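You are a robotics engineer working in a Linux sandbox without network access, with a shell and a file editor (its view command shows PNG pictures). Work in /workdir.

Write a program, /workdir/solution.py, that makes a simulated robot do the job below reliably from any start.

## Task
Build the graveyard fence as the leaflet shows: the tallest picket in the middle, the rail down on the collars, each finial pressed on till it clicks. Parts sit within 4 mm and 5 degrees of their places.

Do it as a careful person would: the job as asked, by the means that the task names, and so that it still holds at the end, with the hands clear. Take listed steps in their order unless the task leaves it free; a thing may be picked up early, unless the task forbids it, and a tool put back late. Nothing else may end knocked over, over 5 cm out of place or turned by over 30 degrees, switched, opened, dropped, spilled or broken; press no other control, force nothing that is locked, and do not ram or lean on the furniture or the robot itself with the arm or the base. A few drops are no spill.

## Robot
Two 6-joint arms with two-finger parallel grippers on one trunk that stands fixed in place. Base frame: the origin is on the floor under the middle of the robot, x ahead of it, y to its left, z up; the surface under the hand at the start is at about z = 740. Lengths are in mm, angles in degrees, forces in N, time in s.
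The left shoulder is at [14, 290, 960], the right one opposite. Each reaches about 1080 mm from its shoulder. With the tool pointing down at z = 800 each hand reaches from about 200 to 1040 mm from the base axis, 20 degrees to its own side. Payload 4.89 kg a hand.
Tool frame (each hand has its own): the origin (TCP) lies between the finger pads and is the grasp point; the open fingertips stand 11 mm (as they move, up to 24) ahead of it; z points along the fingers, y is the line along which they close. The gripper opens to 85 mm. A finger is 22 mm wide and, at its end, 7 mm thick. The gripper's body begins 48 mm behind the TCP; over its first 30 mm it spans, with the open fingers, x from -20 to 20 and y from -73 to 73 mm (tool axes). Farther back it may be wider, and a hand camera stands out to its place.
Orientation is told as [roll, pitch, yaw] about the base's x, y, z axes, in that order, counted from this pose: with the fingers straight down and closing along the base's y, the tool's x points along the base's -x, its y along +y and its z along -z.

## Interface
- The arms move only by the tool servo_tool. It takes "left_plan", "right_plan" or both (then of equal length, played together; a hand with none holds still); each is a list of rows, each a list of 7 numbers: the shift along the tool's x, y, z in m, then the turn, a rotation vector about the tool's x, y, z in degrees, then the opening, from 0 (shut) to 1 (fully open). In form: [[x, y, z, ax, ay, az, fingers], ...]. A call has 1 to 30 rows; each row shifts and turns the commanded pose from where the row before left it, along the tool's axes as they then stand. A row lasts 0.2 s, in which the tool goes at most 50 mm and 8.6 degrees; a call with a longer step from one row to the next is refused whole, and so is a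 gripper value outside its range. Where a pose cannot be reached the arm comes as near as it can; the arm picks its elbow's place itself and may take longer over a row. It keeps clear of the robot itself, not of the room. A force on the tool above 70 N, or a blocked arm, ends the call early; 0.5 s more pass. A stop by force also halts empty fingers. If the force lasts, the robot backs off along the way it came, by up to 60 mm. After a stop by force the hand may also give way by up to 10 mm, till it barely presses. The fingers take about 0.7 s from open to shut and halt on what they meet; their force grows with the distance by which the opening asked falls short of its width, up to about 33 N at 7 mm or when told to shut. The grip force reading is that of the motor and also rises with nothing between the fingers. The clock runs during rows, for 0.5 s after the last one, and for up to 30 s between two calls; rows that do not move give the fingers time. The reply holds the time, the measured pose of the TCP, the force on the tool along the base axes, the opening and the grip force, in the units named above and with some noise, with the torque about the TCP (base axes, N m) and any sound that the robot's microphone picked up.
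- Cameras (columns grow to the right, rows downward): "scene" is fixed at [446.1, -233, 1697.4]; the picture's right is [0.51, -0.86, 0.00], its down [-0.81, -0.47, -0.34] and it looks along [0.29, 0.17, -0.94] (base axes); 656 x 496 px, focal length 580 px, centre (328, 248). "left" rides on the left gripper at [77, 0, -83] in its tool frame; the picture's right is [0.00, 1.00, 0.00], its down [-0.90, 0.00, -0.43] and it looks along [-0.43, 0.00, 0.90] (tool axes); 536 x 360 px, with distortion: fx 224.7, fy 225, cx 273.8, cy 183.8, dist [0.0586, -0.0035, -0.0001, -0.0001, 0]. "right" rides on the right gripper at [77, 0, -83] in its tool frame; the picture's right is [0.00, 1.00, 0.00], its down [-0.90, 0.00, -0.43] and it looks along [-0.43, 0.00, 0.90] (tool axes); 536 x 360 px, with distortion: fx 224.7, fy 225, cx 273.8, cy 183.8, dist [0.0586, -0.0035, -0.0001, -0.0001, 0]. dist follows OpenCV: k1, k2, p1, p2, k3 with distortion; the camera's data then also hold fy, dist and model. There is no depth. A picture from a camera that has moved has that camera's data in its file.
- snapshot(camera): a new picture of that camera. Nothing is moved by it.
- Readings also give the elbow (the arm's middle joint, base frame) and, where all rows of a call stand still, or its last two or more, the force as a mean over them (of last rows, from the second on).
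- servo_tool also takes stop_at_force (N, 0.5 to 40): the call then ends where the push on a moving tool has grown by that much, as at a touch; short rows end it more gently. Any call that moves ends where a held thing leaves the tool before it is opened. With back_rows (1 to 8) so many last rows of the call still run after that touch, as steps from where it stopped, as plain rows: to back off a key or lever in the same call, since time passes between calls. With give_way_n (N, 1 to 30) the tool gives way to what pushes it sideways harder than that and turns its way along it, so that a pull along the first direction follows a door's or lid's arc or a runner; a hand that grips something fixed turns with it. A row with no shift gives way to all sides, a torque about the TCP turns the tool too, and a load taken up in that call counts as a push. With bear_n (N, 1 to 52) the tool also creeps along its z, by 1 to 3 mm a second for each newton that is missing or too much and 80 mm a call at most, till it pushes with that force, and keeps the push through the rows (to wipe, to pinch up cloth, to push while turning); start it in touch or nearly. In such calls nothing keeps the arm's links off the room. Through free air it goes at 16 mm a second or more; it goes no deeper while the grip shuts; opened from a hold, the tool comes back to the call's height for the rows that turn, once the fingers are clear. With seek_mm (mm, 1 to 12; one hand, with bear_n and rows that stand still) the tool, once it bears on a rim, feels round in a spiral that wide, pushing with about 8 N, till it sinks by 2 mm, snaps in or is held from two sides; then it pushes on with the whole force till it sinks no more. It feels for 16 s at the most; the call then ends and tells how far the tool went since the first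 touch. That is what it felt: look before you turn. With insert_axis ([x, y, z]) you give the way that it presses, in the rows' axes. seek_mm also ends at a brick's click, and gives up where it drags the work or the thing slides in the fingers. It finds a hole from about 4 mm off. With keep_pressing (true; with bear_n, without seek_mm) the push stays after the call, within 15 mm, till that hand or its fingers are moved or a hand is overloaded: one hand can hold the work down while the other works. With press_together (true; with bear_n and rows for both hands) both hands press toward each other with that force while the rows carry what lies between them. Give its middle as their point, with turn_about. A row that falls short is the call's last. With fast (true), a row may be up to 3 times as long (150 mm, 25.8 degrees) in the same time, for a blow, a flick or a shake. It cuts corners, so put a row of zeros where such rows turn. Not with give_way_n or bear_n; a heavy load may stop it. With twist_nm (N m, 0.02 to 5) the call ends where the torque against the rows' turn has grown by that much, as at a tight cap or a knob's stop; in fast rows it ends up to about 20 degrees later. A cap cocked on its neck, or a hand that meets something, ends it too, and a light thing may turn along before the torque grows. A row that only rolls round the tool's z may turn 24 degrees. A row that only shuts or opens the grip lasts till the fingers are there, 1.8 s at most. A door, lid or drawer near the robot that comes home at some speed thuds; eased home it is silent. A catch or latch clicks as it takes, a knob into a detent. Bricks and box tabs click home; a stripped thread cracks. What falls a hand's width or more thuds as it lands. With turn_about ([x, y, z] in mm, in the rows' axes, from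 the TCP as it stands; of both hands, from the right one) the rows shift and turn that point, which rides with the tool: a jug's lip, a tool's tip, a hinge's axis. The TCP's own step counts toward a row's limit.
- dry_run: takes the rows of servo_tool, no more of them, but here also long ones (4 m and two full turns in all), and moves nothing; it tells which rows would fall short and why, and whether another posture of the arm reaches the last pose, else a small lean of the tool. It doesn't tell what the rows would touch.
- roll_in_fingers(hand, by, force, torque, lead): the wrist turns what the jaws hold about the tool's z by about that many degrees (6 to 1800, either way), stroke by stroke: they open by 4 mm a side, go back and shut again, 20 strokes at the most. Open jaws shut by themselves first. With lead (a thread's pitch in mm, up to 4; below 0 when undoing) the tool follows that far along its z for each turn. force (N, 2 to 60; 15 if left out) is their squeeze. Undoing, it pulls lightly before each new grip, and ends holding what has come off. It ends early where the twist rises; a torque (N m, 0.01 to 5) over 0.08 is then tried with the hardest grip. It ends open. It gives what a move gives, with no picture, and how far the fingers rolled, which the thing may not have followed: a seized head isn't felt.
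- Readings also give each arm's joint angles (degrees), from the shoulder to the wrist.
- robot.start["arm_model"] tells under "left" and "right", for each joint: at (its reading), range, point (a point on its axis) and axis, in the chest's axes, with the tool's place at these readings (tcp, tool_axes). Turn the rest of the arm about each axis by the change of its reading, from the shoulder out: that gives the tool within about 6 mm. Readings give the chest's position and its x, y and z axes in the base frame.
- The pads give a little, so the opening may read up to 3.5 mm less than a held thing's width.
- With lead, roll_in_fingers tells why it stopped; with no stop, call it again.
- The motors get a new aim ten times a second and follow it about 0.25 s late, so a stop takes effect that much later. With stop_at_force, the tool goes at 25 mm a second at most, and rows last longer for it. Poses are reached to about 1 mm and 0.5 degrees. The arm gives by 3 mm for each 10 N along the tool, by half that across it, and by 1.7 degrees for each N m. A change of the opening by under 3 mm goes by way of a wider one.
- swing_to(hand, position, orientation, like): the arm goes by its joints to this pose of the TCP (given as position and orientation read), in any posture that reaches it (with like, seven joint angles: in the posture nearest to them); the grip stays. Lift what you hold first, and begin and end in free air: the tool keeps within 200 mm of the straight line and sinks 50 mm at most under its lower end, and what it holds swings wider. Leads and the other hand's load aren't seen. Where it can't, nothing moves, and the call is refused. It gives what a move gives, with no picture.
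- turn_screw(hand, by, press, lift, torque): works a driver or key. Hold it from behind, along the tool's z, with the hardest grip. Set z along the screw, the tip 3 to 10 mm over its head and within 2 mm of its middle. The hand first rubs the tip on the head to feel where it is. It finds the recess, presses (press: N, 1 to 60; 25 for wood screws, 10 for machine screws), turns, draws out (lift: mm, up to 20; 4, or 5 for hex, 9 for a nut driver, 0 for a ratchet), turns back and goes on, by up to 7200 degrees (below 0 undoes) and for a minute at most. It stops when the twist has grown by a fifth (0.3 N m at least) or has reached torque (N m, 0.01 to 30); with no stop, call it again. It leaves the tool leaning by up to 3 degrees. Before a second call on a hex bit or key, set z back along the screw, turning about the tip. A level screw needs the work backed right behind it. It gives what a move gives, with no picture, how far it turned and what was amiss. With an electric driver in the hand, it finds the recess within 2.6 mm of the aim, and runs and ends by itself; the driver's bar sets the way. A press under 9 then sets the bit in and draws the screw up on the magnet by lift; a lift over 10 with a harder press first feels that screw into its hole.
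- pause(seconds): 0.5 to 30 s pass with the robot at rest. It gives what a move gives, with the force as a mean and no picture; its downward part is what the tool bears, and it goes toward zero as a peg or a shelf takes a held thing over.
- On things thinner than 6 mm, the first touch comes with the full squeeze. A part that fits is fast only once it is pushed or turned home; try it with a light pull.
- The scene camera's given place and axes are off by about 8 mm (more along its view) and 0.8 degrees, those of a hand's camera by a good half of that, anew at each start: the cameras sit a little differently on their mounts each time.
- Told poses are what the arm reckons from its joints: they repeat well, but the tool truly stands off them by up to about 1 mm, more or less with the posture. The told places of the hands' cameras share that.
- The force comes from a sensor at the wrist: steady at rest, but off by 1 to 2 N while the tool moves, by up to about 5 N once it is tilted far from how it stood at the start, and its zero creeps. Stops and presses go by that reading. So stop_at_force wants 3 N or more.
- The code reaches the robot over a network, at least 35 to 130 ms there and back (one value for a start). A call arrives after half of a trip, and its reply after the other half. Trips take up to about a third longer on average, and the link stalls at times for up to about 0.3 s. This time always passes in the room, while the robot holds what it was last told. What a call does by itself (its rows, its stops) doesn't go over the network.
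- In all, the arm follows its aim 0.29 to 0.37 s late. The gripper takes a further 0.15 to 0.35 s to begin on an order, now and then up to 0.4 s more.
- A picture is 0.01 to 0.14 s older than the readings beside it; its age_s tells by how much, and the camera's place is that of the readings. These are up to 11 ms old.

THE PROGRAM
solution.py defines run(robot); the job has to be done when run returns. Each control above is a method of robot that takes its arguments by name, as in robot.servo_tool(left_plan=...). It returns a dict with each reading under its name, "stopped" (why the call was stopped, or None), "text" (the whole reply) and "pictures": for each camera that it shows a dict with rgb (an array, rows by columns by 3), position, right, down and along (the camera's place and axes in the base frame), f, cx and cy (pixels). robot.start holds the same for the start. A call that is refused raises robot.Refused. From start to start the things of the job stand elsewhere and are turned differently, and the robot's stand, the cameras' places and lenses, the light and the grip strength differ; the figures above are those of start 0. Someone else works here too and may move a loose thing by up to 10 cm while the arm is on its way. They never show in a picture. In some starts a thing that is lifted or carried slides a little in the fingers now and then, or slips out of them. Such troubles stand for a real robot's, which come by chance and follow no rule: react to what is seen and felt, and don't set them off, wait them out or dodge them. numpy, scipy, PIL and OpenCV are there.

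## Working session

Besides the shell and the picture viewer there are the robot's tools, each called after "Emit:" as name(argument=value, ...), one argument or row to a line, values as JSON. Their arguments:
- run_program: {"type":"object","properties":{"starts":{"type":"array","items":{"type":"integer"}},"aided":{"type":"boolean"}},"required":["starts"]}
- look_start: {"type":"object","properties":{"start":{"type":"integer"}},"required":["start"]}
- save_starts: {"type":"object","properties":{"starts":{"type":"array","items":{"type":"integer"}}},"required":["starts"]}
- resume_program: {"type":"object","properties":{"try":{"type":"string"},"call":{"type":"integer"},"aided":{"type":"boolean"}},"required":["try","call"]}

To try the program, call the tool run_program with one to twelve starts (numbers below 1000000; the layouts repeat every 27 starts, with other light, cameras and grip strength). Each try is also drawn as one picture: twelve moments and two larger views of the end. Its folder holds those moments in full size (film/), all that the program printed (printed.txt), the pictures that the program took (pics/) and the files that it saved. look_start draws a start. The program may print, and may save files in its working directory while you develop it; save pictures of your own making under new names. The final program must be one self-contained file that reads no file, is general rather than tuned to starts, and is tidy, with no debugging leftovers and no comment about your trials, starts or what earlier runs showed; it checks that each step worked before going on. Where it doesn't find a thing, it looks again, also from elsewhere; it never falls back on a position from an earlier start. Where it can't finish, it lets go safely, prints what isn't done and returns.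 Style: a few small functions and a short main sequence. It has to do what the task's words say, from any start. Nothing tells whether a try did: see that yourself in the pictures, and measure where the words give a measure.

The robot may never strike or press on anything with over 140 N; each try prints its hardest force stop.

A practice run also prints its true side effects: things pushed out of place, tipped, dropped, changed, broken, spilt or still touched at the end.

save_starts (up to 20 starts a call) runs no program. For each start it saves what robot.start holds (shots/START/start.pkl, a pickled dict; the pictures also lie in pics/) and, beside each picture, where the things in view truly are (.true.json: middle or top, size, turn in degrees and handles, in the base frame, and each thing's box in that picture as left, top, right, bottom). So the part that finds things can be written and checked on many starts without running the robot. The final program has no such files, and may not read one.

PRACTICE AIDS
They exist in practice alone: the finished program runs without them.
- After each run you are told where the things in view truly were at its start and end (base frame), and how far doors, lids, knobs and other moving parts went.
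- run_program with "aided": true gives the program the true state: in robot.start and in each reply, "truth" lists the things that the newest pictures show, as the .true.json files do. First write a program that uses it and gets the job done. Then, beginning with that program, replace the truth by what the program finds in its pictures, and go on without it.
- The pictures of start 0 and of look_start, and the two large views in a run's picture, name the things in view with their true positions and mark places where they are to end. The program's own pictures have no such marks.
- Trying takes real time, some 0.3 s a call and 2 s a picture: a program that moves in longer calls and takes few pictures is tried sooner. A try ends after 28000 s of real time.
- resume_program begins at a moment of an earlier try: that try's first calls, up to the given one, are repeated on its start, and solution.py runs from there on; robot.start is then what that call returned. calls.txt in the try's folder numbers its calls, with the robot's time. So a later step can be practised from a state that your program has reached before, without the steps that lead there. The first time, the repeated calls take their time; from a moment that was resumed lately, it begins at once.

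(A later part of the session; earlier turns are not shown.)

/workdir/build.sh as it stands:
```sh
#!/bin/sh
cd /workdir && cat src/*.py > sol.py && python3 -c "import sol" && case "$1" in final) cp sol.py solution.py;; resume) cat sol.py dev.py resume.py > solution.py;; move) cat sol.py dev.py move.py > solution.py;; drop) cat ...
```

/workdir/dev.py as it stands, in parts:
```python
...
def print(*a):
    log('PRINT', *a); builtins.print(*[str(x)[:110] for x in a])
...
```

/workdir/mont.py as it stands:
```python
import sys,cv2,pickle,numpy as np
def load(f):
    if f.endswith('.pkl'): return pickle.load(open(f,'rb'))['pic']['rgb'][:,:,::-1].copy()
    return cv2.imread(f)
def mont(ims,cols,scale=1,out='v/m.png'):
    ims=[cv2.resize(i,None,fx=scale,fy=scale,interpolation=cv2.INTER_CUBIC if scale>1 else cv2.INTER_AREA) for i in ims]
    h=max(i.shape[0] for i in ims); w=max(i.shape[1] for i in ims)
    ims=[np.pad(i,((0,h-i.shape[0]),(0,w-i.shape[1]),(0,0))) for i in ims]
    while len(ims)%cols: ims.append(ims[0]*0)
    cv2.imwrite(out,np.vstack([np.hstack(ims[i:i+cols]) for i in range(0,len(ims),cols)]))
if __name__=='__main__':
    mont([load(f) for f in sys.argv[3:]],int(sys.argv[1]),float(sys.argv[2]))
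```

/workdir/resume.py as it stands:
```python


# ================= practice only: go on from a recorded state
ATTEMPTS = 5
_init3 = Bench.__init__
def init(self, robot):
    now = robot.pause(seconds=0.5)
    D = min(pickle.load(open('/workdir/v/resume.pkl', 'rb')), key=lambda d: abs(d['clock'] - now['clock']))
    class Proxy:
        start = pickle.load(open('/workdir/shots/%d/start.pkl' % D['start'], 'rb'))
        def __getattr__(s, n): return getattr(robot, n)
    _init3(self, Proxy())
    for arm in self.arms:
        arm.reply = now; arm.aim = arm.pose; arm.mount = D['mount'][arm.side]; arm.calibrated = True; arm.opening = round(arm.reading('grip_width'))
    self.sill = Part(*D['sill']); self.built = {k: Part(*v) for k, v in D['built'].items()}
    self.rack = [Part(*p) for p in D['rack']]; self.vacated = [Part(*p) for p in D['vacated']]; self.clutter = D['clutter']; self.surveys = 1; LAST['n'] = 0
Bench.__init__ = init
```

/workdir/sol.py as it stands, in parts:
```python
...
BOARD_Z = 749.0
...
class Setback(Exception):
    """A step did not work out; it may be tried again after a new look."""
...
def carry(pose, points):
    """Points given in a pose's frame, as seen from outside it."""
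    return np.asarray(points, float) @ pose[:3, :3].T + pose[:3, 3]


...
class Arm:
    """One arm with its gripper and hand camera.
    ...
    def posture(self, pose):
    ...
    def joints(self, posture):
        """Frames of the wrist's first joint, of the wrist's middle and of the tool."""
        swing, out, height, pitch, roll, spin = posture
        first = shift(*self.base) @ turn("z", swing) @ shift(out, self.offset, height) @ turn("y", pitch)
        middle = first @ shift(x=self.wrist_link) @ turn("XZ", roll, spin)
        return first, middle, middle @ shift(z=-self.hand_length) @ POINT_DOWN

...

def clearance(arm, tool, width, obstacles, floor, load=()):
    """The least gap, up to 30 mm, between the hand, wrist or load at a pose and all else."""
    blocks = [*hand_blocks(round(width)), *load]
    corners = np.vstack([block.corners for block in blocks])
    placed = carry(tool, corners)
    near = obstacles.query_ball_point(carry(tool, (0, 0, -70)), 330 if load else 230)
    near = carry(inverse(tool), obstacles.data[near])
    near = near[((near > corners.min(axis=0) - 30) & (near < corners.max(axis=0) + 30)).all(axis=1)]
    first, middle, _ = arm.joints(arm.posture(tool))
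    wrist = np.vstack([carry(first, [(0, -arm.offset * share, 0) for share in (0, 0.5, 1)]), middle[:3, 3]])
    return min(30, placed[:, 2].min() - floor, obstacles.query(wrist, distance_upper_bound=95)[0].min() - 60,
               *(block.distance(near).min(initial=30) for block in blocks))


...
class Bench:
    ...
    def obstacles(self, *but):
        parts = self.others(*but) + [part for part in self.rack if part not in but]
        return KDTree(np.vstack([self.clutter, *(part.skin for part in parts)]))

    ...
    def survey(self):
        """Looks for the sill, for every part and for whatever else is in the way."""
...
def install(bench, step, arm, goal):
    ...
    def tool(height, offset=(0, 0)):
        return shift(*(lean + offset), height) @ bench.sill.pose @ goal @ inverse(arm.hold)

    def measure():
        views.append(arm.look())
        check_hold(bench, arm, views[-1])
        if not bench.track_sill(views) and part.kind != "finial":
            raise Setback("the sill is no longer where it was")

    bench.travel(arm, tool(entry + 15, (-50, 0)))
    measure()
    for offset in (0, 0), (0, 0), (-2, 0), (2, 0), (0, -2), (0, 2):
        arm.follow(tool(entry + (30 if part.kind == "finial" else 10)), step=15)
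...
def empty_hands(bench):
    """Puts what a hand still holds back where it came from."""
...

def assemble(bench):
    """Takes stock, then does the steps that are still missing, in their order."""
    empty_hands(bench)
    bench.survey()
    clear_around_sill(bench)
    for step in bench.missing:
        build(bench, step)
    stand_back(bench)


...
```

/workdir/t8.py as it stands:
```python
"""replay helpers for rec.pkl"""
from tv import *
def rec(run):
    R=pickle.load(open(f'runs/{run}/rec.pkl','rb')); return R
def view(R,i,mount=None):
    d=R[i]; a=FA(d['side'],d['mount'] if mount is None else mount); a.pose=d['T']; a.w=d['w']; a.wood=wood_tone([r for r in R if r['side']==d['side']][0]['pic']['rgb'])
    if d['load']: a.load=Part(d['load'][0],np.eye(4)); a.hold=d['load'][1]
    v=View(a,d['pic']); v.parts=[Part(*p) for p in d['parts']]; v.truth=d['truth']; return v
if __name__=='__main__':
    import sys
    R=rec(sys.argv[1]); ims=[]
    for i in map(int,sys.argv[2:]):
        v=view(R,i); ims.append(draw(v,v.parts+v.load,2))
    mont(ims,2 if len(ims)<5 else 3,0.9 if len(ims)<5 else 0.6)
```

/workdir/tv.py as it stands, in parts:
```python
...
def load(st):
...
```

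Emit:
run_program(
  starts=[301,305,310,316,322,326],
  aided=true,
)

```text
start 301: the program ran to its end; ended at 985 s after 399 calls; force stops 0; side effects: none; picture: runs/028_start301/film.png
truly, at the start (base frame, mm): fence sill middle [761.0, -83.0, 760.0], turned -89.0 degrees; short picket middle [530.0, 95.0, 765.0], turned -90.0 degrees; medium picket middle [543.0, -5.0, 765.0], turned -90.0 degrees; tall picket middle [555.0, 145.0, 765.0], turned -90.0 degrees; medium picket middle [543.0, 45.0, 765.0], turned -90.0 degrees; short picket middle [531.0, -55.0, 765.0], turned -90.0 degrees; fence rail middle [619.0, -259.0, 764.0], turned -90.0 degrees; finial middle [464.0, -110.0, 777.0], turned 48.0 degrees; finial middle [684.0, -326.0, 768.0], turned 124.0 degrees; finial middle [562.0, -297.0, 777.0], turned -62.0 degrees; finial middle [434.0, -440.0, 768.0], turned -162.0 degrees; finial middle [488.0, -162.0, 777.0], turned 65.0 degrees; blue jeans middle [620.0, 329.0, 804.0], its own corners (two of the hem, then the upper outer ends) [[576.0, 243.0, 807.0], [552.0, 266.0, 808.0], [715.0, 310.0, 812.0], [713.0, 297.0, 819.0]], the middle of its top edge [721.0, 419.0, 809.0], 25% lying open; folded blue jeans middle [611.0, 329.0, 779.0], turned -89.0 degrees; parts board middle [554.0, -120.0, 752.0], turned -90.0 degrees; orange t-shirt middle [602.0, -571.0, 793.0], its own corners (two of the hem, then the upper outer ends) [[722.0, -551.0, 795.0], [718.0, -616.0, 790.0], [631.0, -642.0, 791.0], [636.0, -500.0, 793.0]], the middle of its top edge [727.0, -572.0, 789.0], 27% lying open
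truly, at the end (base frame, mm): fence sill middle [761.0, -83.0, 760.0], turned -89.0 degrees; short picket middle [763.0, -215.0, 831.0], turned -84.0 degrees; medium picket middle [762.0, -150.0, 844.0], turned -81.0 degrees; tall picket middle [761.0, -83.0, 856.0], turned -118.0 degrees; medium picket middle [759.0, -17.0, 844.0], turned -94.0 degrees; short picket middle [758.0, 48.0, 831.0], turned -84.0 degrees; fence rail middle [760.0, -84.0, 864.0], turned -89.0 degrees; finial middle [762.0, -150.0, 951.0], turned -4.0 degrees; finial middle [763.0, -215.0, 926.0], turned 132.0 degrees; finial middle [758.0, 48.0, 926.0], turned -42.0 degrees; finial middle [761.0, -83.0, 976.0], turned -45.0 degrees; finial middle [759.0, -17.0, 951.0], turned 108.0 degrees; parts board middle [554.0, -120.0, 752.0], turned -90.0 degrees; blue jeans middle [620.0, 329.0, 804.0], its own corners (two of the hem, then the upper outer ends) [[576.0, 243.0, 807.0], [552.0, 266.0, 808.0], [715.0, 310.0, 812.0], [713.0, 297.0, 819.0]], the middle of its top edge [721.0, 419.0, 809.0], 25% lying open; leaflet middle [926.0, -169.0, 873.0], turned -89.0 degrees; folded blue jeans middle [611.0, 329.0, 779.0], turned -89.0 degrees
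Setback: test drop medium picket
Setback: stopped in row 3 (right hand): the arm was blocked (forearm on something outside); the commanded pose is now t
Setback: test drop short picket
The fence is built.

start 305: the program ran to its end; ended at 732 s after 308 calls; force stops 0; side effects: none; picture: runs/028_start305/film.png
truly, at the start (base frame, mm): fence sill middle [737.0, -65.0, 760.0], turned -89.0 degrees; short picket middle [531.0, 145.0, 765.0], turned -90.0 degrees; medium picket middle [543.0, 45.0, 765.0], turned -90.0 degrees; tall picket middle [556.0, 195.0, 765.0], turned -90.0 degrees; medium picket middle [543.0, 95.0, 765.0], turned -90.0 degrees; short picket middle [531.0, -5.0, 765.0], turned -90.0 degrees; fence rail middle [619.0, -209.0, 764.0], turned -90.0 degrees; finial middle [418.0, -161.0, 768.0], turned 27.0 degrees; finial middle [528.0, -82.0, 777.0], turned -56.0 degrees; finial middle [499.0, -324.0, 777.0], turned 55.0 degrees; finial middle [447.0, -229.0, 777.0], turned -157.0 degrees; finial middle [545.0, -333.0, 777.0], turned 171.0 degrees; orange t-shirt middle [601.0, -522.0, 793.0], its own corners (two of the hem, then the upper outer ends) [[722.0, -501.0, 795.0], [718.0, -566.0, 790.0], [631.0, -593.0, 791.0], [636.0, -450.0, 793.0]], the middle of its top edge [727.0, -522.0, 789.0], 27% lying open; folded orange t-shirt middle [619.0, -523.0, 750.0], turned -91.0 degrees; blue jeans middle [620.0, 378.0, 804.0], its own corners (two of the hem, then the upper outer ends) [[576.0, 293.0, 807.0], [552.0, 315.0, 808.0], [715.0, 360.0, 812.0], [713.0, 347.0, 819.0]], the middle of its top edge [721.0, 469.0, 809.0], 25% lying open; folded blue jeans middle [611.0, 379.0, 779.0], turned -89.0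 degrees
truly, at the end (base frame, mm): fence sill middle [737.0, -65.0, 760.0], turned -89.0 degrees; short picket middle [739.0, -197.0, 831.0], turned -106.0 degrees; medium picket middle [735.0, 1.0, 844.0], turned -107.0 degrees; tall picket middle [737.0, -65.0, 856.0], turned -119.0 degrees; medium picket middle [737.0, -130.0, 844.0], turned -89.0 degrees; short picket middle [734.0, 67.0, 831.0], turned -96.0 degrees; fence rail middle [736.0, -65.0, 864.0], turned -89.0 degrees; finial middle [737.0, -130.0, 951.0], turned 71.0 degrees; finial middle [734.0, 67.0, 926.0], turned -60.0 degrees; finial middle [735.0, 1.0, 951.0], turned 112.0 degrees; finial middle [737.0, -65.0, 976.0], turned -101.0 degrees; finial middle [739.0, -197.0, 926.0], turned -157.0 degrees; parts board middle [554.0, -70.0, 752.0], turned -90.0 degrees; blue jeans middle [620.0, 378.0, 804.0], its own corners (two of the hem, then the upper outer ends) [[576.0, 293.0, 807.0], [552.0, 315.0, 808.0], [715.0, 360.0, 812.0], [713.0, 347.0, 819.0]], the middle of its top edge [721.0, 469.0, 809.0], 25% lying open; folded blue jeans middle [611.0, 379.0, 779.0], turned -89.0 degrees; folded blue jeans middle [617.0, 389.0, 753.0], turned -91.0 degrees
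Setback: test drop medium picket
Setback: test drop short picket
The fence is built.

start 310: the program ran to its end; ended at 925 s after 370 calls; force stops 0; side effects: none; picture: runs/028_start310/film.png
truly, at the start (base frame, mm): fence sill middle [814.0, -12.0, 760.0], turned -90.0 degrees; short picket middle [588.0, 202.0, 765.0], turned -90.0 degrees; medium picket middle [600.0, 101.0, 765.0], turned -90.0 degrees; tall picket middle [613.0, 251.0, 765.0], turned -90.0 degrees; medium picket middle [600.0, 151.0, 765.0], turned -90.0 degrees; short picket middle [587.0, 52.0, 765.0], turned -90.0 degrees; fence rail middle [674.0, -153.0, 764.0], turned -90.0 degrees; finial middle [597.0, -69.0, 777.0], turned -73.0 degrees; finial middle [500.0, -9.0, 777.0], turned 143.0 degrees; finial middle [619.0, -4.0, 777.0], turned 79.0 degrees; finial middle [557.0, -266.0, 777.0], turned -167.0 degrees; finial middle [722.0, -225.0, 777.0], turned 78.0 degrees; blue jeans middle [670.0, 428.0, 804.0], its own corners (two of the hem, then the upper outer ends) [[626.0, 343.0, 807.0], [602.0, 365.0, 808.0], [765.0, 410.0, 812.0], [763.0, 397.0, 819.0]], the middle of its top edge [771.0, 519.0, 809.0], 25% lying open; folded blue jeans middle [661.0, 429.0, 779.0], turned -89.0 degrees; folded blue jeans middle [667.0, 439.0, 753.0], turned -91.0 degrees; orange t-shirt middle [651.0, -472.0, 793.0], its own corners (two of the hem, then the upper outer ends) [[772.0, -451.0, 795.0], [768.0, -516.0, 790.0], [681.0, -543.0, 791.0], [686.0, -400.0, 793.0]], the middle of its top edge [777.0, -472.0, 789.0], 27% lying open
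truly, at the end (base frame, mm): fence sill middle [814.0, -12.0, 760.0], turned -90.0 degrees; short picket middle [814.0, -145.0, 831.0], turned -94.0 degrees; medium picket middle [814.0, -78.0, 844.0], turned -71.0 degrees; tall picket middle [815.0, -13.0, 857.0], turned -119.0 degrees; medium picket middle [814.0, 53.0, 844.0], turned 67.0 degrees; short picket middle [815.0, 119.0, 831.0], turned -84.0 degrees; fence rail middle [814.0, -13.0, 864.0], turned -90.0 degrees; finial middle [815.0, 119.0, 926.0], turned -54.0 degrees; finial middle [813.0, -78.0, 951.0], turned 124.0 degrees; finial middle [816.0, -12.0, 976.0], turned 62.0 degrees; finial middle [814.0, -145.0, 926.0], turned -148.0 degrees; finial middle [814.0, 53.0, 951.0], turned 96.0 degrees; parts board middle [610.0, -14.0, 752.0], turned -90.0 degrees; blue jeans middle [670.0, 428.0, 804.0], its own corners (two of the hem, then the upper outer ends) [[626.0, 343.0, 807.0], [602.0, 365.0, 808.0], [765.0, 410.0, 812.0], [763.0, 397.0, 819.0]], the middle of its top edge [771.0, 519.0, 809.0], 25% lying open; folded blue jeans middle [661.0, 429.0, 779.0], turned -89.0 degrees; folded blue jeans middle [667.0, 439.0, 753.0], turned -91.0 degrees
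Setback: test drop medium picket
Setback: the medium picket is no longer where it was
Setback: test drop medium picket
The fence is built.

start 316: the program ran to its end; ended at 986 s after 386 calls; force stops 0; side effects: none; picture: runs/028_start316/film.png
truly, at the start (base frame, mm): fence sill middle [769.0, -53.0, 760.0], turned -85.0 degrees; short picket middle [537.0, 155.0, 765.0], turned -92.0 degrees; medium picket middle [547.0, 55.0, 765.0], turned -92.0 degrees; tall picket middle [563.0, 204.0, 765.0], turned -92.0 degrees; medium picket middle [548.0, 105.0, 765.0], turned -92.0 degrees; short picket middle [533.0, 5.0, 765.0], turned -92.0 degrees; fence rail middle [627.0, -232.0, 764.0], turned -80.0 degrees; finial middle [451.0, -242.0, 777.0], turned 31.0 degrees; finial middle [668.0, -7.0, 777.0], turned 71.0 degrees; finial middle [446.0, -52.0, 777.0], turned -11.0 degrees; finial middle [440.0, -168.0, 777.0], turned -94.0 degrees; finial middle [536.0, -327.0, 777.0], turned 36.0 degrees; blue jeans middle [620.0, 378.0, 804.0], its own corners (two of the hem, then the upper outer ends) [[576.0, 293.0, 807.0], [552.0, 315.0, 808.0], [715.0, 360.0, 812.0], [713.0, 347.0, 819.0]], the middle of its top edge [721.0, 469.0, 809.0], 25% lying open; folded blue jeans middle [611.0, 379.0, 779.0], turned -89.0 degrees; orange t-shirt middle [601.0, -522.0, 793.0], its own corners (two of the hem, then the upper outer ends) [[722.0, -501.0, 795.0], [718.0, -566.0, 790.0], [631.0, -593.0, 791.0], [636.0, -450.0, 793.0]], the middle of its top edge [727.0, -522.0, 789.0], 27% lying open; folded blue jeans middle [617.0, 389.0, 753.0], turned -91.0 degrees
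truly, at the end (base frame, mm): fence sill middle [769.0, -53.0, 760.0], turned -85.0 degrees; short picket middle [757.0, 79.0, 831.0], turned -104.0 degrees; medium picket middle [763.0, 13.0, 844.0], turned -38.0 degrees; tall picket middle [769.0, -53.0, 856.0], turned -115.0 degrees; medium picket middle [775.0, -119.0, 844.0], turned -91.0 degrees; short picket middle [781.0, -185.0, 831.0], turned -78.0 degrees; fence rail middle [768.0, -53.0, 864.0], turned -85.0 degrees; finial middle [769.0, -53.0, 976.0], turned 90.0 degrees; finial middle [757.0, 79.0, 926.0], turned 83.0 degrees; finial middle [763.0, 13.0, 951.0], turned -12.0 degrees; finial middle [775.0, -119.0, 951.0], turned -58.0 degrees; finial middle [781.0, -185.0, 926.0], turned 73.0 degrees; parts board middle [554.0, -60.0, 752.0], turned -92.0 degrees; blue jeans middle [620.0, 378.0, 804.0], its own corners (two of the hem, then the upper outer ends) [[576.0, 293.0, 807.0], [552.0, 315.0, 808.0], [715.0, 360.0, 812.0], [713.0, 347.0, 819.0]], the middle of its top edge [721.0, 469.0, 809.0], 25% lying open; folded blue jeans middle [611.0, 379.0, 779.0], turned -89.0 degrees; folded blue jeans middle [617.0, 389.0, 753.0], turned -91.0 degrees
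Setback: test drop tall picket
Setback: test drop medium picket
Setback: stopped in row 9 (right hand): the arm was blocked (forearm on something outside); the commanded pose is now t
The fence is built.

start 322: the program ran to its end; ended at 973 s after 370 calls; force stops 0; side effects: none; picture: runs/028_start322/film.png
truly, at the start (base frame, mm): fence sill middle [776.0, -182.0, 760.0], turned -96.0 degrees; short picket middle [540.0, 65.0, 765.0], turned -91.0 degrees; medium picket middle [551.0, -35.0, 765.0], turned -91.0 degrees; tall picket middle [566.0, 115.0, 765.0], turned -91.0 degrees; medium picket middle [552.0, 15.0, 765.0], turned -91.0 degrees; short picket middle [538.0, -85.0, 765.0], turned -91.0 degrees; fence rail middle [623.0, -290.0, 764.0], turned -91.0 degrees; finial middle [468.0, -170.0, 777.0], turned -169.0 degrees; finial middle [447.0, -351.0, 777.0], turned 15.0 degrees; finial middle [562.0, -214.0, 777.0], turned -56.0 degrees; finial middle [416.0, -277.0, 768.0], turned 9.0 degrees; finial middle [549.0, -323.0, 777.0], turned 95.0 degrees; orange t-shirt middle [602.0, -621.0, 793.0], its own corners (two of the hem, then the upper outer ends) [[722.0, -601.0, 795.0], [718.0, -666.0, 790.0], [631.0, -692.0, 791.0], [636.0, -550.0, 793.0]], the middle of its top edge [727.0, -622.0, 789.0], 27% lying open; blue jeans middle [620.0, 279.0, 804.0], its own corners (two of the hem, then the upper outer ends) [[576.0, 193.0, 807.0], [552.0, 216.0, 808.0], [715.0, 260.0, 812.0], [713.0, 247.0, 819.0]], the middle of its top edge [721.0, 369.0, 809.0], 25% lying open; folded orange t-shirt middle [611.0, -628.0, 771.0], turned -89.0 degrees; folded blue jeans middle [611.0, 279.0, 779.0], turned -89.0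 degrees
truly, at the end (base frame, mm): fence sill middle [776.0, -182.0, 760.0], turned -96.0 degrees; short picket middle [789.0, -51.0, 831.0], turned -101.0 degrees; medium picket middle [782.0, -116.0, 844.0], turned 68.0 degrees; tall picket middle [776.0, -182.0, 857.0], turned -126.0 degrees; medium picket middle [769.0, -248.0, 844.0], turned -90.0 degrees; short picket middle [762.0, -313.0, 831.0], turned -89.0 degrees; fence rail middle [776.0, -182.0, 864.0], turned -96.0 degrees; finial middle [782.0, -116.0, 951.0], turned -157.0 degrees; finial middle [769.0, -248.0, 951.0], turned 98.0 degrees; finial middle [762.0, -313.0, 926.0], turned -68.0 degrees; finial middle [778.0, -182.0, 976.0], turned 82.0 degrees; finial middle [789.0, -51.0, 926.0], turned 119.0 degrees; parts board middle [560.0, -150.0, 752.0], turned -91.0 degrees; blue jeans middle [620.0, 279.0, 804.0], its own corners (two of the hem, then the upper outer ends) [[576.0, 193.0, 807.0], [552.0, 216.0, 808.0], [715.0, 260.0, 812.0], [713.0, 247.0, 819.0]], the middle of its top edge [721.0, 369.0, 809.0], 25% lying open; leaflet middle [957.0, -206.0, 873.0], turned -89.0 degrees
Setback: test drop medium picket
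Setback: no medium picket is in sight
Setback: test drop medium picket
Setback: the rail does not sit right
The fence is built.

start 326: the program ran to its end; ended at 715 s after 300 calls; force stops 0; side effects: none; picture: runs/028_start326/film.png
truly, at the start (base frame, mm): fence sill middle [817.0, 125.0, 760.0], turned -84.0 degrees; short picket middle [581.0, 259.0, 765.0], turned -91.0 degrees; medium picket middle [593.0, 159.0, 765.0], turned -91.0 degrees; tall picket middle [607.0, 308.0, 765.0], turned -91.0 degrees; medium picket middle [594.0, 209.0, 765.0], turned -91.0 degrees; short picket middle [580.0, 109.0, 765.0], turned -91.0 degrees; fence rail middle [667.0, -96.0, 764.0], turned -91.0 degrees; finial middle [495.0, -180.0, 777.0], turned 17.0 degrees; finial middle [571.0, -9.0, 777.0], turned -84.0 degrees; finial middle [786.0, -127.0, 768.0], turned 38.0 degrees; finial middle [492.0, 8.0, 777.0], turned 77.0 degrees; finial middle [581.0, -240.0, 777.0], turned -37.0 degrees; blue jeans middle [670.0, 479.0, 804.0], its own corners (two of the hem, then the upper outer ends) [[626.0, 393.0, 807.0], [602.0, 416.0, 808.0], [765.0, 460.0, 812.0], [763.0, 447.0, 819.0]], the middle of its top edge [770.0, 569.0, 809.0], 25% lying open; folded blue jeans middle [661.0, 479.0, 779.0], turned -89.0 degrees; orange t-shirt middle [652.0, -421.0, 793.0], its own corners (two of the hem, then the upper outer ends) [[772.0, -401.0, 795.0], [768.0, -466.0, 790.0], [681.0, -492.0, 791.0], [686.0, -350.0, 793.0]], the middle of its top edge [777.0, -422.0, 789.0], 27% lying open; parts board middle [603.0, 43.0, 752.0], turned -91.0 degrees
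truly, at the end (base frame, mm): fence sill middle [817.0, 125.0, 760.0], turned -84.0 degrees; short picket middle [830.0, -6.0, 831.0], turned -89.0 degrees; medium picket middle [810.0, 191.0, 844.0], turned -90.0 degrees; tall picket middle [817.0, 125.0, 857.0], turned -98.0 degrees; medium picket middle [823.0, 59.0, 844.0], turned -83.0 degrees; short picket middle [803.0, 257.0, 831.0], turned -79.0 degrees; fence rail middle [817.0, 126.0, 864.0], turned -84.0 degrees; finial middle [818.0, 126.0, 976.0], turned 42.0 degrees; finial middle [810.0, 191.0, 951.0], turned -72.0 degrees; finial middle [823.0, 59.0, 951.0], turned 50.0 degrees; finial middle [803.0, 257.0, 926.0], turned 101.0 degrees; finial middle [830.0, -6.0, 926.0], turned -11.0 degrees; parts board middle [603.0, 43.0, 752.0], turned -91.0 degrees; orange t-shirt middle [652.0, -421.0, 793.0], its own corners (two of the hem, then the upper outer ends) [[772.0, -401.0, 795.0], [768.0, -466.0, 790.0], [681.0, -492.0, 791.0], [686.0, -350.0, 793.0]], the middle of its top edge [777.0, -422.0, 789.0], 27% lying open; folded orange t-shirt middle [661.0, -428.0, 771.0], turned -89.0 degrees; blue jeans middle [670.0, 479.0, 804.0], its own corners (two of the hem, then the upper outer ends) [[626.0, 393.0, 807.0], [602.0, 416.0, 808.0], [765.0, 460.0, 812.0], [763.0, 447.0, 819.0]], the middle of its top edge [770.0, 569.0, 809.0], 25% lying open
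Setback: test drop tall picket
Setback: test drop medium picket
The fence is built.
```

```bash
cd /workdir; for s in 301 316; do echo == $s; grep -B16 "^PRINT Setback: stopped" runs/028_start$s/log.txt | grep -v -E " miss |fit sill" | cut -c1-175; done; grep -l "blocked" runs/*/printed.txt runs/*/log.txt
```

```text
== 301
   send 150 r 2  t396 [ 742.6 -156.   860.7] F [-5.3 -5.2  2.8] w 15.7  
   send 151 r 2  t397 [ 742.4 -156.   860.1] F [-5.5 -5.9  1.3] w 15.7  
   send 152 r 9 {'stop_at_force': 12} t399 [ 743.6 -154.7  855.1] F [-1.3 -3.5 -1.7] w 15.7  TOUCH
   send 153 r 2  t400 [ 742.7 -155.2  861.5] F [-0.8 -3.1 -3.7] w 15.7  
   send 154 r 2  t401 [ 743.  -155.3  866.9] F [-1.8 -3.2 -3.5] w 15.7  
  look 48 call 155
  fit medium picket [48] 95 5 moved [-15.5  -0.9   3.6  -0.9  12.1  -0.1] err [1.5 0.6 0.5] tilt 12.1/13
   send 156 r 3  t404 [ 741.3 -155.5  876.2] F [-1.9 -3.3 -3.6] w 15.7  stopped in row 3 (right hand): the arm was blocked (forearm on something outside); the com
PRINT Setback: stopped in row 3 (right hand): the arm was blocked (forearm on something outside); the commanded pose is now the measured one
== 316
  look 69 call 208
  fit short picket [69] 83 2 moved [-2.9  0.7  0.1  0.4  3.5  0. ] err [-0.3  1.2 -0.3] tilt 3.6/4
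   send 209 r 5  t595 [ 765.3 -186.4  868.7] F [-2.3 -0.1 -1.3] w 15.7  
  look 70 call 210
  fit short picket [70] 78 7 moved [-0.6  0.   0.2  0.   0.8 -0.1] err [0.1 0.7 0.3] tilt 0.7/0
   send 211 r 2  t597 [ 765.3 -186.4  861.9] F [-1.9 -0.7 -1.1] w 15.7  
   send 212 r 9 {'stop_at_force': 12} t600 [ 765.7 -187.2  841.9] F [-1.8  4.9 -2.8] w 15.7  stopped in row 9 (right hand): the arm was blocked (forearm on something outside);
PRINT Setback: stopped in row 9 (right hand): the arm was blocked (forearm on something outside); the commanded pose is now the measured one
runs/028_start301/printed.txt
runs/028_start316/printed.txt
runs/028_start301/log.txt
runs/028_start316/log.txt
```

```bash
cd /workdir && cat > t40.py <<'EOF'
from rp import *
class R: start=pickle.load(open('shots/0/start.pkl','rb'))
A={s:Arm(R,s) for s in('left','right')}
m=R.start['arm_model']['right']; print(np.array(m['point']),np.array(m['axis']),m['range'],A['right'].base,A['right'].offset,A['right'].wrist_link,A['right'].hand_length)
for run,i in ('028_start301',48),('028_start316',70):
    r=pickle.load(open(f'runs/{run}/rec.pkl','rb'))[i]; a=A[r['side']]; p=a.posture(r['T']); f,mid,_=a.joints(p)
    print(run,'posture',p,'tool z',r['T'][:3,2],'first',f[:3,3],'forearm end',carry(f,(0,-a.offset,0)),'mid',mid[:3,3])
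EOF
python3 t40.py; grep -E "^TAKE" runs/028_start301/log.txt | head -4 | cut -c1-120;  grep -E "^TAKE" runs/028_start316/log.txt | sed -n 6,9p | cut -c1-120; ls runs/028_start301/film runs/028_start316/film | tr '\n' ' '
```

```text
[[  60.  -420.     0. ]
 [  75.7 -282.9    0. ]
 [  75.7 -282.9    0. ]
 [ 177.6 -426.4  408.4]
 [ 562.2 -470.6  347. ]
 [ 576.7 -344.4  347. ]
 [ 676.2 -356.1  247.2]] [[ 0.    0.    1.  ]
 [ 0.11  0.99  0.  ]
 [ 0.    0.    0.  ]
 [ 0.11  0.99  0.  ]
 [-0.11 -0.99  0.  ]
 [-0.99  0.11 -0.  ]
 [ 0.   -0.   -1.  ]] [[-170.0, 170.0], [-95.0, 112.0], [0.0, 0.0], [2.0, 164.0], [-66.0, 273.0], [-170.0, 170.0], [-175.0, 175.0]] [  60.1 -419.9  960.1] 133.35685 100.01739000000002 241.96712000000002
028_start301 posture [   6.6   452.6  -111.04  -71.06   12.16    4.53] tool z [ 0.89  0.32 -0.32] first [ 494.36 -235.38  849.06] forearm end [ 509.7  -367.86  849.06] mid [ 526.61 -231.65  943.66]
028_start316 posture [  6.8  467.96 -63.82 -61.45   3.54   2.58] tool z [ 0.86  0.17 -0.48] first [ 508.96 -232.04  896.28] forearm end [ 524.76 -364.46  896.28] mid [ 556.43 -226.37  984.13]
TAKE tall picket left cost 0.6 at [555.1 145.5 764.1] lean 58 grasp (array([-12.7,   0. ,  79.9]), 16) real 249 cpu 47
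TAKE medium picket right cost 0.7 at [543.7  -4.4 764.3] lean 58 grasp (array([-12.7,   0. ,  79.9]), 16) real 355 cpu 5
TAKE medium picket right cost 0.8 at [543.9  45.5 764. ] lean 58 grasp (array([-12.7,   0. ,  79.9]), 16) real 670 cpu 1
TAKE medium picket right cost 0.2 at [ 835.7 -151.7  832.1] lean 50 grasp (array([-11.5,   0. ,  81.6]), 16) real 963 cp
TAKE medium picket left cost 0.6 at [554.1  55.6 764.1] lean 50 grasp (array([-11.5,   0. ,  81.6]), 16) real 998 cpu 23
TAKE short picket right cost 0.5 at [535.3   5.5 764. ] lean 58 grasp (array([-12.7,   0. ,  79.9]), 16) real 1047 cpu 2
TAKE short picket right cost 0.6 at [534.1   5.4 764.1] lean 50 grasp (array([-11.5,   0. ,  81.6]), 16) real 1280 cpu 2
TAKE short picket left cost 0.2 at [538.8 155.7 764.1] lean 50 grasp (array([-11.5,   0. ,  81.6]), 16) real 1341 cpu 30
runs/028_start301/film: 00_0s.png 01_24s.png 02_72s.png 03_121s.png 04_164s.png 05_206s.png 06_274s.png 07_372s.png 08_465s.png 09_590s.png 10_812s.png 11_985s.png  runs/028_start316/film: 00_0s.png 01_24s.png 02_62s.png 03_124s.png 04_166s.png 05_211s.png 06_315s.png 07_391s.png 08_498s.png 09_650s.png 10_819s.png 11_986s.png 
```

```bash
cd /workdir && grep -E "^found [0-9]+ of [0-9]{1,2} [^s]|^found [0-9]+ of [2-9]|^found .* of 1[01]" runs/028_start316/log.txt | cut -c1-330 | sed -E 's/ +/ /g; s/[tms]\[[^]]*\]//g' ; echo; grep -E "^found .* of ([2-9]|1[01])" runs/028_start301/log.txt | sed -E 's/ +/ /g; s/[tms]\[[^]]*\]//g'; awk '/^INSTALL/{n++} n==3' runs/028_start301/log.txt | grep -E "send|fit medium" | head -16 | cut -c1-130; awk '/^INSTALL/{n++} n==6' runs/028_start316/log.txt | grep -E "send|fit short" | head -4 | cut -c1-130
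cat > solution.py <<'EOF'
def run(robot):
    r = robot.pause(seconds=0.5)
    print(r['right_joint angles'], r['right_elbow'], r['right_position'], r['right_orientation'])
    robot.snapshot(camera='scene'); robot.snapshot(camera='left')
EOF
```

```text
found 11 of 11     f[667 -6 773] r[ 626 -231 764]  f[ 536 -326 772] f[446 -52 772] f[ 440 -167 773] f[ 451 -241 772]
found 11 of 11     r[ 626 -231 764] f[667 -5 772]  f[446 -51 772] f[ 536 -326 772] f[ 440 -167 772] f[ 451 -240 772]
found 10 of 10   r[ 627 -231 764]   f[667 -6 773] f[ 440 -168 773] f[ 536 -326 772] f[447 -52 772] f[ 451 -241 772]
found 8 of 8   f[668 -6 772] r[ 627 -231 764] f[ 536 -326 772] f[446 -52 772] f[ 451 -241 772] f[ 440 -168 772]

found 11 of 11     r[ 619 -259 763]  f[ 684 -326 763] f[ 464 -110 772] f[ 488 -162 772] f[ 562 -297 772] f[ 434 -440 763]
found 9 of 10   r[ 619 -258 764]  f[ 684 -325 763] f[ 488 -162 772] f[ 464 -110 772] f[ 562 -296 772] f[ 434 -440 763]
found 10 of 10    r[ 619 -259 764] f[ 684 -326 763] f[ 464 -109 772] f[ 488 -161 772] f[ 562 -296 772] f[ 434 -440 763] 
found 7 of 7  r[ 619 -258 764] f[ 685 -326 763] f[ 464 -110 772] f[ 488 -162 772] f[ 562 -296 772] f[ 434 -439 763]
   send 139 r 22  t382 [ 698.5 -153.4  874.2] F [-1.8 -2.6 -2.3] w 15.7  
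  fit medium picket [45] 79 2 moved [-0.1 -0.  -0.4  0.2  0.4 -0.1] err [ 0.1 -0.4 -0.1] tilt 0.4/0
   send 141 r 5  t385 [ 746.6 -152.8  871.3] F [-4.2 -1.2  2.4] w 15.7  
  fit medium picket [46] 77 5 moved [-2.5  0.9 -0.6  0.9  1.9 -0.2] err [-1.  -1.2 -0.7] tilt 2.3/5
   send 143 r 2  t387 [ 748.4 -154.   863.7] F [-4.1 -3.8  0.3] w 15.7  
   send 144 r 2  t388 [ 748.4 -153.5  863.5] F [-3.3 -4.   0.6] w 15.7  
   send 145 r 9 {'stop_at_force': 12} t390 [ 748.9 -152.4  857.5] F [-1.6 -2.9 -2.2] w 15.7  TOUCH
   send 146 r 2  t391 [ 748.4 -152.8  865.7] F [-1.9 -2.9 -2. ] w 15.7  
   send 147 r 2  t392 [ 747.9 -154.   870.4] F [-1.9 -2.9 -4. ] w 15.7  
  fit medium picket [47] 83 5 moved [-9.3 -0.4  1.3 -0.5 11.2 -0.6] err [-0.8 -0.9 -0.5] tilt 11.0/18
   send 149 r 3  t395 [ 742.3 -156.4  861.9] F [-4.9 -5.2  1.5] w 15.7  
   send 150 r 2  t396 [ 742.6 -156.   860.7] F [-5.3 -5.2  2.8] w 15.7  
   send 151 r 2  t397 [ 742.4 -156.   860.1] F [-5.5 -5.9  1.3] w 15.7  
   send 152 r 9 {'stop_at_force': 12} t399 [ 743.6 -154.7  855.1] F [-1.3 -3.5 -1.7] w 15.7  TOUCH
   send 153 r 2  t400 [ 742.7 -155.2  861.5] F [-0.8 -3.1 -3.7] w 15.7  
   send 154 r 2  t401 [ 743.  -155.3  866.9] F [-1.8 -3.2 -3.5] w 15.7  
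   send 207 r 22  t593 [ 718.2 -186.7  875.3] F [-1.9 -0.2 -1.2] w 15.7  
  fit short picket [69] 83 2 moved [-2.9  0.7  0.1  0.4  3.5  0. ] err [-0.3  1.2 -0.3] tilt 3.6/4
   send 209 r 5  t595 [ 765.3 -186.4  868.7] F [-2.3 -0.1 -1.3] w 15.7  
  fit short picket [70] 78 7 moved [-0.6  0.   0.2  0.   0.8 -0.1] err [0.1 0.7 0.3] tilt 0.7/0
```

Emit:
resume_program(
  try="028_start316",
  call=212,
  aided=true,
)

```text
start 316: the program ran to its end; ended at 601 s after 3 calls; force stops 0; side effects: fence picket4 is still touched; picture: runs/029_start316/film.png
truly, at the start (base frame, mm): fence sill middle [769.0, -53.0, 760.0], turned -85.0 degrees; short picket middle [537.0, 155.0, 765.0], turned -92.0 degrees; medium picket middle [547.0, 55.0, 765.0], turned -92.0 degrees; tall picket middle [563.0, 204.0, 765.0], turned -92.0 degrees; medium picket middle [548.0, 105.0, 765.0], turned -92.0 degrees; short picket middle [533.0, 5.0, 765.0], turned -92.0 degrees; fence rail middle [627.0, -232.0, 764.0], turned -80.0 degrees; finial middle [451.0, -242.0, 777.0], turned 31.0 degrees; finial middle [668.0, -7.0, 777.0], turned 71.0 degrees; finial middle [446.0, -52.0, 777.0], turned -11.0 degrees; finial middle [440.0, -168.0, 777.0], turned -94.0 degrees; finial middle [536.0, -327.0, 777.0], turned 36.0 degrees; blue jeans middle [620.0, 378.0, 804.0], its own corners (two of the hem, then the upper outer ends) [[576.0, 293.0, 807.0], [552.0, 315.0, 808.0], [715.0, 360.0, 812.0], [713.0, 347.0, 819.0]], the middle of its top edge [721.0, 469.0, 809.0], 25% lying open; folded blue jeans middle [611.0, 379.0, 779.0], turned -89.0 degrees; orange t-shirt middle [601.0, -522.0, 793.0], its own corners (two of the hem, then the upper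 outer ends) [[722.0, -501.0, 795.0], [718.0, -566.0, 790.0], [631.0, -593.0, 791.0], [636.0, -450.0, 793.0]], the middle of its top edge [727.0, -522.0, 789.0], 27% lying open; folded blue jeans middle [617.0, 389.0, 753.0], turned -91.0 degrees
truly, at the end (base frame, mm): fence sill middle [769.0, -53.0, 760.0], turned -85.0 degrees; short picket middle [536.0, 155.0, 765.0], turned -91.0 degrees; medium picket middle [763.0, 13.0, 844.0], turned -37.0 degrees; tall picket middle [769.0, -53.0, 856.0], turned -115.0 degrees; medium picket middle [775.0, -119.0, 844.0], turned -91.0 degrees; short picket middle [780.0, -185.0, 846.0], turned -79.0 degrees; fence rail middle [627.0, -232.0, 764.0], turned -80.0 degrees; finial middle [451.0, -242.0, 777.0], turned 31.0 degrees; finial middle [668.0, -7.0, 777.0], turned 71.0 degrees; finial middle [446.0, -52.0, 777.0], turned -11.0 degrees; finial middle [440.0, -168.0, 777.0], turned -94.0 degrees; finial middle [536.0, -327.0, 777.0], turned 36.0 degrees; leaflet middle [963.0, -127.0, 873.0], turned -89.0 degrees; parts board middle [554.0, -60.0, 752.0], turned -92.0 degrees; orange t-shirt middle [601.0, -522.0, 793.0], its own corners (two of the hem, then the upper outer ends) [[722.0, -501.0, 795.0], [718.0, -566.0, 790.0], [631.0, -593.0, 791.0], [636.0, -450.0, 793.0]], the middle of its top edge [727.0, -522.0, 789.0], 27% lying open; folded orange t-shirt middle [619.0, -523.0, 750.0], turned -91.0 degrees
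[6.4, 50.4, 0.0, 108.8, 221.8, 85.8, -2.4] [384.9, -376.0, 1230.9] [765.3, -187.5, 841.8] [-0.4, -62.6, 11.6]
```

```bash
cd /workdir && cp cand_v2.py solution.py; ls runs/029_start316/pics runs/029_start316/film | tr '\n' ' '; python3 - <<'EOF'
import cv2,glob
from mont import mont
f=sorted(glob.glob('runs/029_start316/pics/*scene.png'))[-1]; g=sorted(glob.glob('runs/029_start316/pics/*left.png'))[-1]
mont([cv2.imread(f),cv2.imread(g)],2,1)
EOF
```

```text
runs/029_start316/film: 00_0s.png 01_19s.png 02_53s.png 03_78s.png 04_135s.png 05_166s.png 06_211s.png 07_299s.png 08_371s.png 09_438s.png 10_556s.png 11_601s.png  runs/029_start316/pics: 251_scene.json 251_scene.png 252_left.json 252_left.png 
```

View /workdir/v/m.png

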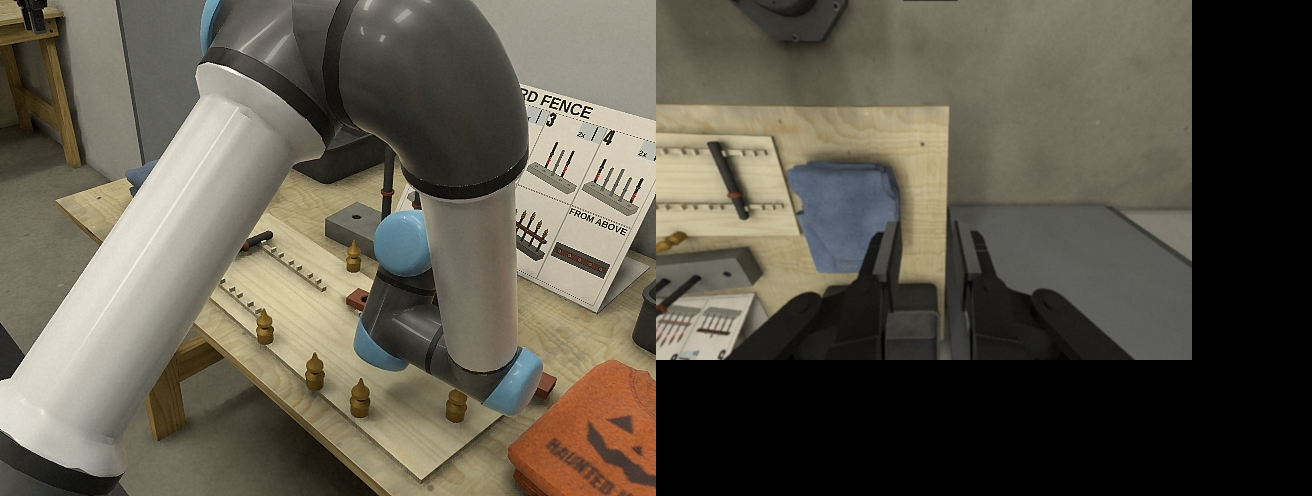

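```bash
cd /workdir && python3 - <<'EOF'
def sub(f, a, b):
    s=open('src/'+f).read(); assert s.count(a)==1,(f,a,s.count(a)); open('src/'+f,'w').write(s.replace(a,b))
sub('f_plan.py','''def clearance(arm, tool, width, obstacles, floor, load=()):
    """The least gap, up to 30 mm, between the hand, wrist or load at a pose and all else."""
''','''def wrist_room(arm, tool, obstacles):
    """The least gap between the wrist's housings at a pose of the tool and the board or an obstacle."""
    first, middle, _ = arm.joints(arm.posture(tool))
    axis = np.vstack([carry(first, np.linspace((0, 0, 0), (0, -arm.offset, 0), 7)), middle[:3, 3]])
    return min(obstacles.query(axis, distance_upper_bound=105)[0].min(), axis[:, 2].min() - BOARD_Z) - 60


def clearance(arm, tool, width, obstacles, floor, load=()):
    """The least gap, up to 30 mm, between the hand, wrist or load at a pose and all else.

    The wrist is given 10 mm more, as it dips when the hand tilts to make up for a load that slid."""
''')
sub('f_plan.py','''    first, middle, _ = arm.joints(arm.posture(tool))
    wrist = np.vstack([carry(first, [(0, -arm.offset * share, 0) for share in (0, 0.5, 1)]), middle[:3, 3]])
    return min(30, placed[:, 2].min() - floor, obstacles.query(wrist, distance_upper_bound=95)[0].min() - 60,
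''','''    return min(30, placed[:, 2].min() - floor, wrist_room(arm, tool, obstacles) - 10,
''')
sub('h_act.py','''            raise Setback("the sill is no longer where it was")

''','''            raise Setback("the sill is no longer where it was")
        if wrist_room(arm, tool(0), bench.obstacles()) < 4:
            raise Setback(f"the {part.name} has slid too far in the fingers")

''')
sub('h_act.py','''def assemble(bench):
    """Takes stock, then does the steps that are still missing, in their order."""
    empty_hands(bench)
    bench.survey()
''','''def take_stock(bench):
    """Surveys the table, and does so again while a part is unaccounted for."""
    for _ in range(3):
        bench.survey()
        if len(bench.loose) >= len(bench.missing):
            return


def assemble(bench):
    """Takes stock, then does the steps that are still missing, in their order."""
    empty_hands(bench)
    take_stock(bench)
''')
EOF
./build.sh; awk 'length>110' sol.py; cat t13.py | cut -c1-200
```

```text
"""kinematic dry run of the whole job: t13.py STARTS [seed]"""
from t8 import *
import sys, lay, os
class KR:
    Refused=KeyError
    def __init__(s,st):
        s.start=pickle.load(open(f'shots/{st}/start.pkl','rb')); s.r={k:v for k,v in s.start.items() if k!='pictures'}; s.rows=0
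        s.T={h:shift(*s.r[h+'_position'])@turn('xyz',*s.r[h+'_orientation'])@POINT_DOWN for h in('left','right')}
    def servo_tool(s,left_plan=None,right_plan=None,**o):
        h='left' if left_plan else 'right'; arm=s.bench.arms[h=='right']
        for r in left_plan or right_plan:
            assert np.linalg.norm(r[:3])<.0501 and np.linalg.norm(r[3:6])<8.61
            s.T[h]=s.T[h]@nudge(np.r_[np.array(r[:3])*1000,r[3:6]]); s.rows+=1
        stop=None
        if o.get('stop_at_force')==4: s.T[h]=raised(s.T[h],17); stop='as was asked'
        s.r[h+'_position']=s.T[h][:3,3].tolist(); s.r[h+'_orientation']=Rotation.from_matrix((s.T[h]@POINT_DOWN)[:3,:3]).as_euler('xyz',degrees=True).tolist()
        s.r[h+'_grip_width']=r[6]*85 if r[6] else arm.held_width
        return dict(s.r,stopped=stop,heard='snap')
def views_of(st):
    if st in STARTS+[10,12]:
        M=pickle.load(open('v/mounts.pkl','rb')); arms,V,T=load(st)
        for side in arms: arms[side].mount=M.get((st,side),arms[side].mount)
        return [v for v in V if v.name=='survey']
    import glob
    R=rec(sorted(glob.glob(f'runs/*_start{st}/rec.pkl'))[-1].split('/')[1]); return [view(R,i,[r for r in R if r['side']==R[i]['side']][-1]['mount']) for i in range(7)]
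def world(st):
    P=[Part(*tpose(t)) for t in lay.truth(st) if tpose(t)[0]]
    f=f'v/world{st}.pkl'
    if not os.path.exists(f):
        S=views_of(st); sill=[p for p in P if p.name=='sill']; found=find_parts([s[0] for s in STEPS],S,sill,[(0,sill)])
        pickle.dump(([(p.name,p.pose) for p in sill+found],find_clutter(S,sill+found),find_free_spots(S)),open(f,'wb'))
    P,c,fr=pickle.load(open(f,'rb')); return [Part(*p) for p in P],c,fr
class V: pass
def dry(st,disturb=None,say=print):
    P,clutter,free=world(st); R=KR(st); out=[]; n=[0]
    def survey(b):
        R.bench=b; n[0]+=1
        if n[0]>3: raise StopIteration
        if b.sill: return
        b.sill=P[0]; b.loose=P[1:]; b.clutter,b.free_spots=clutter,free
        if b.sill.pose[1,0]<0: b.sill.pose=b.sill.pose@turn('z',180)
        for p in b.loose:
            if p.kind=='picket': b.rack.append(Part('rack',likenesses(p,p.pose)[0][1]))
        if disturb: disturb(b,out)
    def inspect(b,views,s):
        b.built[s]=Part(s[0],b.sill.pose@seat(*s))
    old=dict(vars(sol)),dict(vars(Bench)),Arm.look
    Bench.survey,Bench.inspect,Bench.track_sill,Bench.lean=survey,inspect,lambda *a:True,lambda *a:np.zeros(2)
    Arm.look=lambda a:None; sol.confirm=sol.check_hold=lambda *a:None
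    take0=sol.take
    def take(b,p): out.append('%s%s%.1fL%d'%(p.part.name[0],p.arm.side[0].upper(),p.cost,np.degrees(np.arccos(-p.grasp.pose[2,2]))+.5)); take0(b,p)
    sd0=sol.set_down
    def sd(b,a,p): out.append('down%s'%p[:2,3].round().astype(int).tolist()); sd0(b,a,p)
    sol.take,sol.set_down,sol.print=take,sd,lambda *a:out.append('<'+' '.join(map(str,a))[:70]+'>')
    t0=time.time()
    try: sol.run(R)
    except StopIteration: pass
    finally:
        for k in('take','set_down','confirm','check_hold'): setattr(sol,k,old[0][k])
        for k in('survey','inspect','track_sill','lean'): setattr(Bench,k,old[1][k])
        Arm.look=old[2]
    say(st,' '.join(out),'rows',R.rows,'%.0fs'%(time.time()-t0)); return out
if __name__=='__main__':
    for st in sys.argv[1:]: dry(int(st))
```

```bash
cd /workdir && sed -i "s/sol.confirm=sol.check_hold=/sol.confirm=sol.check_hold=sol.confirm_picket=/; s/'confirm','check_hold')/'confirm','check_hold','confirm_picket')/" t13.py && L=$(ls v/world*.pkl | sed 's/[^0-9]//g' | sort -n); echo $L; export OMP_NUM_THREADS=1 OPENBLAS_NUM_THREADS=1; echo $L | xargs -n4 -P2 python3 t13.py > v/t13.txt 2>&1; sort -n v/t13.txt | sed -E 's/<The fence is built.>/OK/; s/ f[LR][01]\.[0-9]L[0-9]+//g; s/rows [0-9]+ //' | cut -c1-170
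```

```text
0 1 2 3 5 7 13 15 17 18
0 tL0.7L58 mL3.6L58 mL2.2L58 sR4.3L58 sL0.5L58 rR5.0L4 OK 22s
1 down[516, -66] tL0.6L58 mR0.9L58 mL0.6L58 sL0.6L50 sL0.7L58 rL1.1L4 OK 9s
2 tL1.7L58 mL0.7L58 mL0.7L58 sL0.3L50 sR1.1L58 rL1.1L4 OK 8s
3 tL1.2L58 mL2.5L58 mL1.3L58 sR2.1L50 sL1.0L50 rR1.5L4 OK 14s
5 fR7.0L96 down[529, -120] tL0.6L58 mL0.6L58 mR1.3L58 sL0.4L58 sR1.2L58 rL1.2L4 fR2.3L62 OK 11s
7 tL0.8L58 mR1.1L50 mL0.8L58 sR0.4L50 sR0.5L58 rR1.3L4 OK 10s
13 tL0.6L58 mL0.9L58 mL0.6L58 sL0.4L50 sL2.3L58 rL1.2L4 OK 17s
15 tL1.4L58 mR6.1L58 mL1.2L58 sR4.4L58 sL0.6L58 rR5.1L4 OK 12s
17 down[570, -84] tL0.6L58 mR0.9L58 mL0.6L58 sL0.5L50 sL0.4L58 rR1.4L4 OK 9s
18 tL0.5L58 mL0.8L58 mL0.6L58 sL0.5L50 sL0.6L58 rR1.4L4 OK 8s
```

```bash
cd /workdir && export OMP_NUM_THREADS=1 OPENBLAS_NUM_THREADS=1; echo 20 22 23 24 25 26 253 249 252 251 228 205 210 247 | xargs -n1 -P2 python3 t13.py > v/t13b.txt 2>&1; sort -n v/t13b.txt | sed -E 's/<The fence is built.>/OK/; s/ f[LR][01]\.[0-9]L[0-9]+//g; s/rows [0-9]+ //' | cut -c1-170 | tail -20
```

```text
20 tL0.6L58 mL0.8L58 mL0.7L58 sR0.3L50 sL0.3L50 rR1.3L4 OK 7s
22 tL0.5L58 mL0.8L58 mL0.6L58 sL0.4L50 sR1.0L58 rL1.2L4 OK 12s
23 tL0.8L58 mR0.9L58 mL0.7L58 sR0.2L50 sL0.3L50 rR1.2L4 OK 10s
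24 tL0.8L58 mL1.4L58 mL0.9L58 sR1.3L50 sL0.3L50 rR1.4L4 OK 10s
25 tL0.7L58 mR0.7L58 mL0.7L58 sR0.2L50 sL0.4L50 rR1.3L4 OK 9s
26 tL0.7L58 mR1.2L50 mL0.7L58 sR0.5L43 sL0.3L50 rR1.4L4 OK 13s
205 tL0.7L58 mR0.9L58 mL0.8L58 sR0.5L58 sL0.7L58 rR1.8L4 OK 10s
210 tL0.5L58 mL0.9L58 mL0.6L58 sL0.5L50 sR0.9L58 rR1.2L4 OK 26s
228 tL2.0L50 mR1.3L50 mL0.9L58 sR0.2L50 sL0.3L50 rR1.5L4 OK 13s
247 tL0.6L58 mR0.7L58 mL0.8L58 sR0.4L50 sR0.6L58 rL1.1L4 OK 23s
249 tL0.8L58 mR1.2L50 mL0.8L58 sR0.4L43 sR0.3L50 rR1.4L4 OK 10s
251 tL0.6L58 mR1.0L58 mL0.8L58 sL0.6L50 sL0.8L58 rL1.1L4 OK 16s
252 tL0.6L58 mL1.1L58 mL0.6L58 sL0.5L50 sL0.7L58 rL1.1L4 OK 13s
253 tL1.7L58 mR2.1L58 mL0.9L58 sR1.0L50 sL0.6L58 rR1.4L4 OK 12s
```

```bash
cd /workdir && ./build.sh final && cp solution.py final_v2.py && grep -c -E "truth|pickle|open\(" solution.py; wc -l solution.py
```

```text
0
1341 solution.py
```

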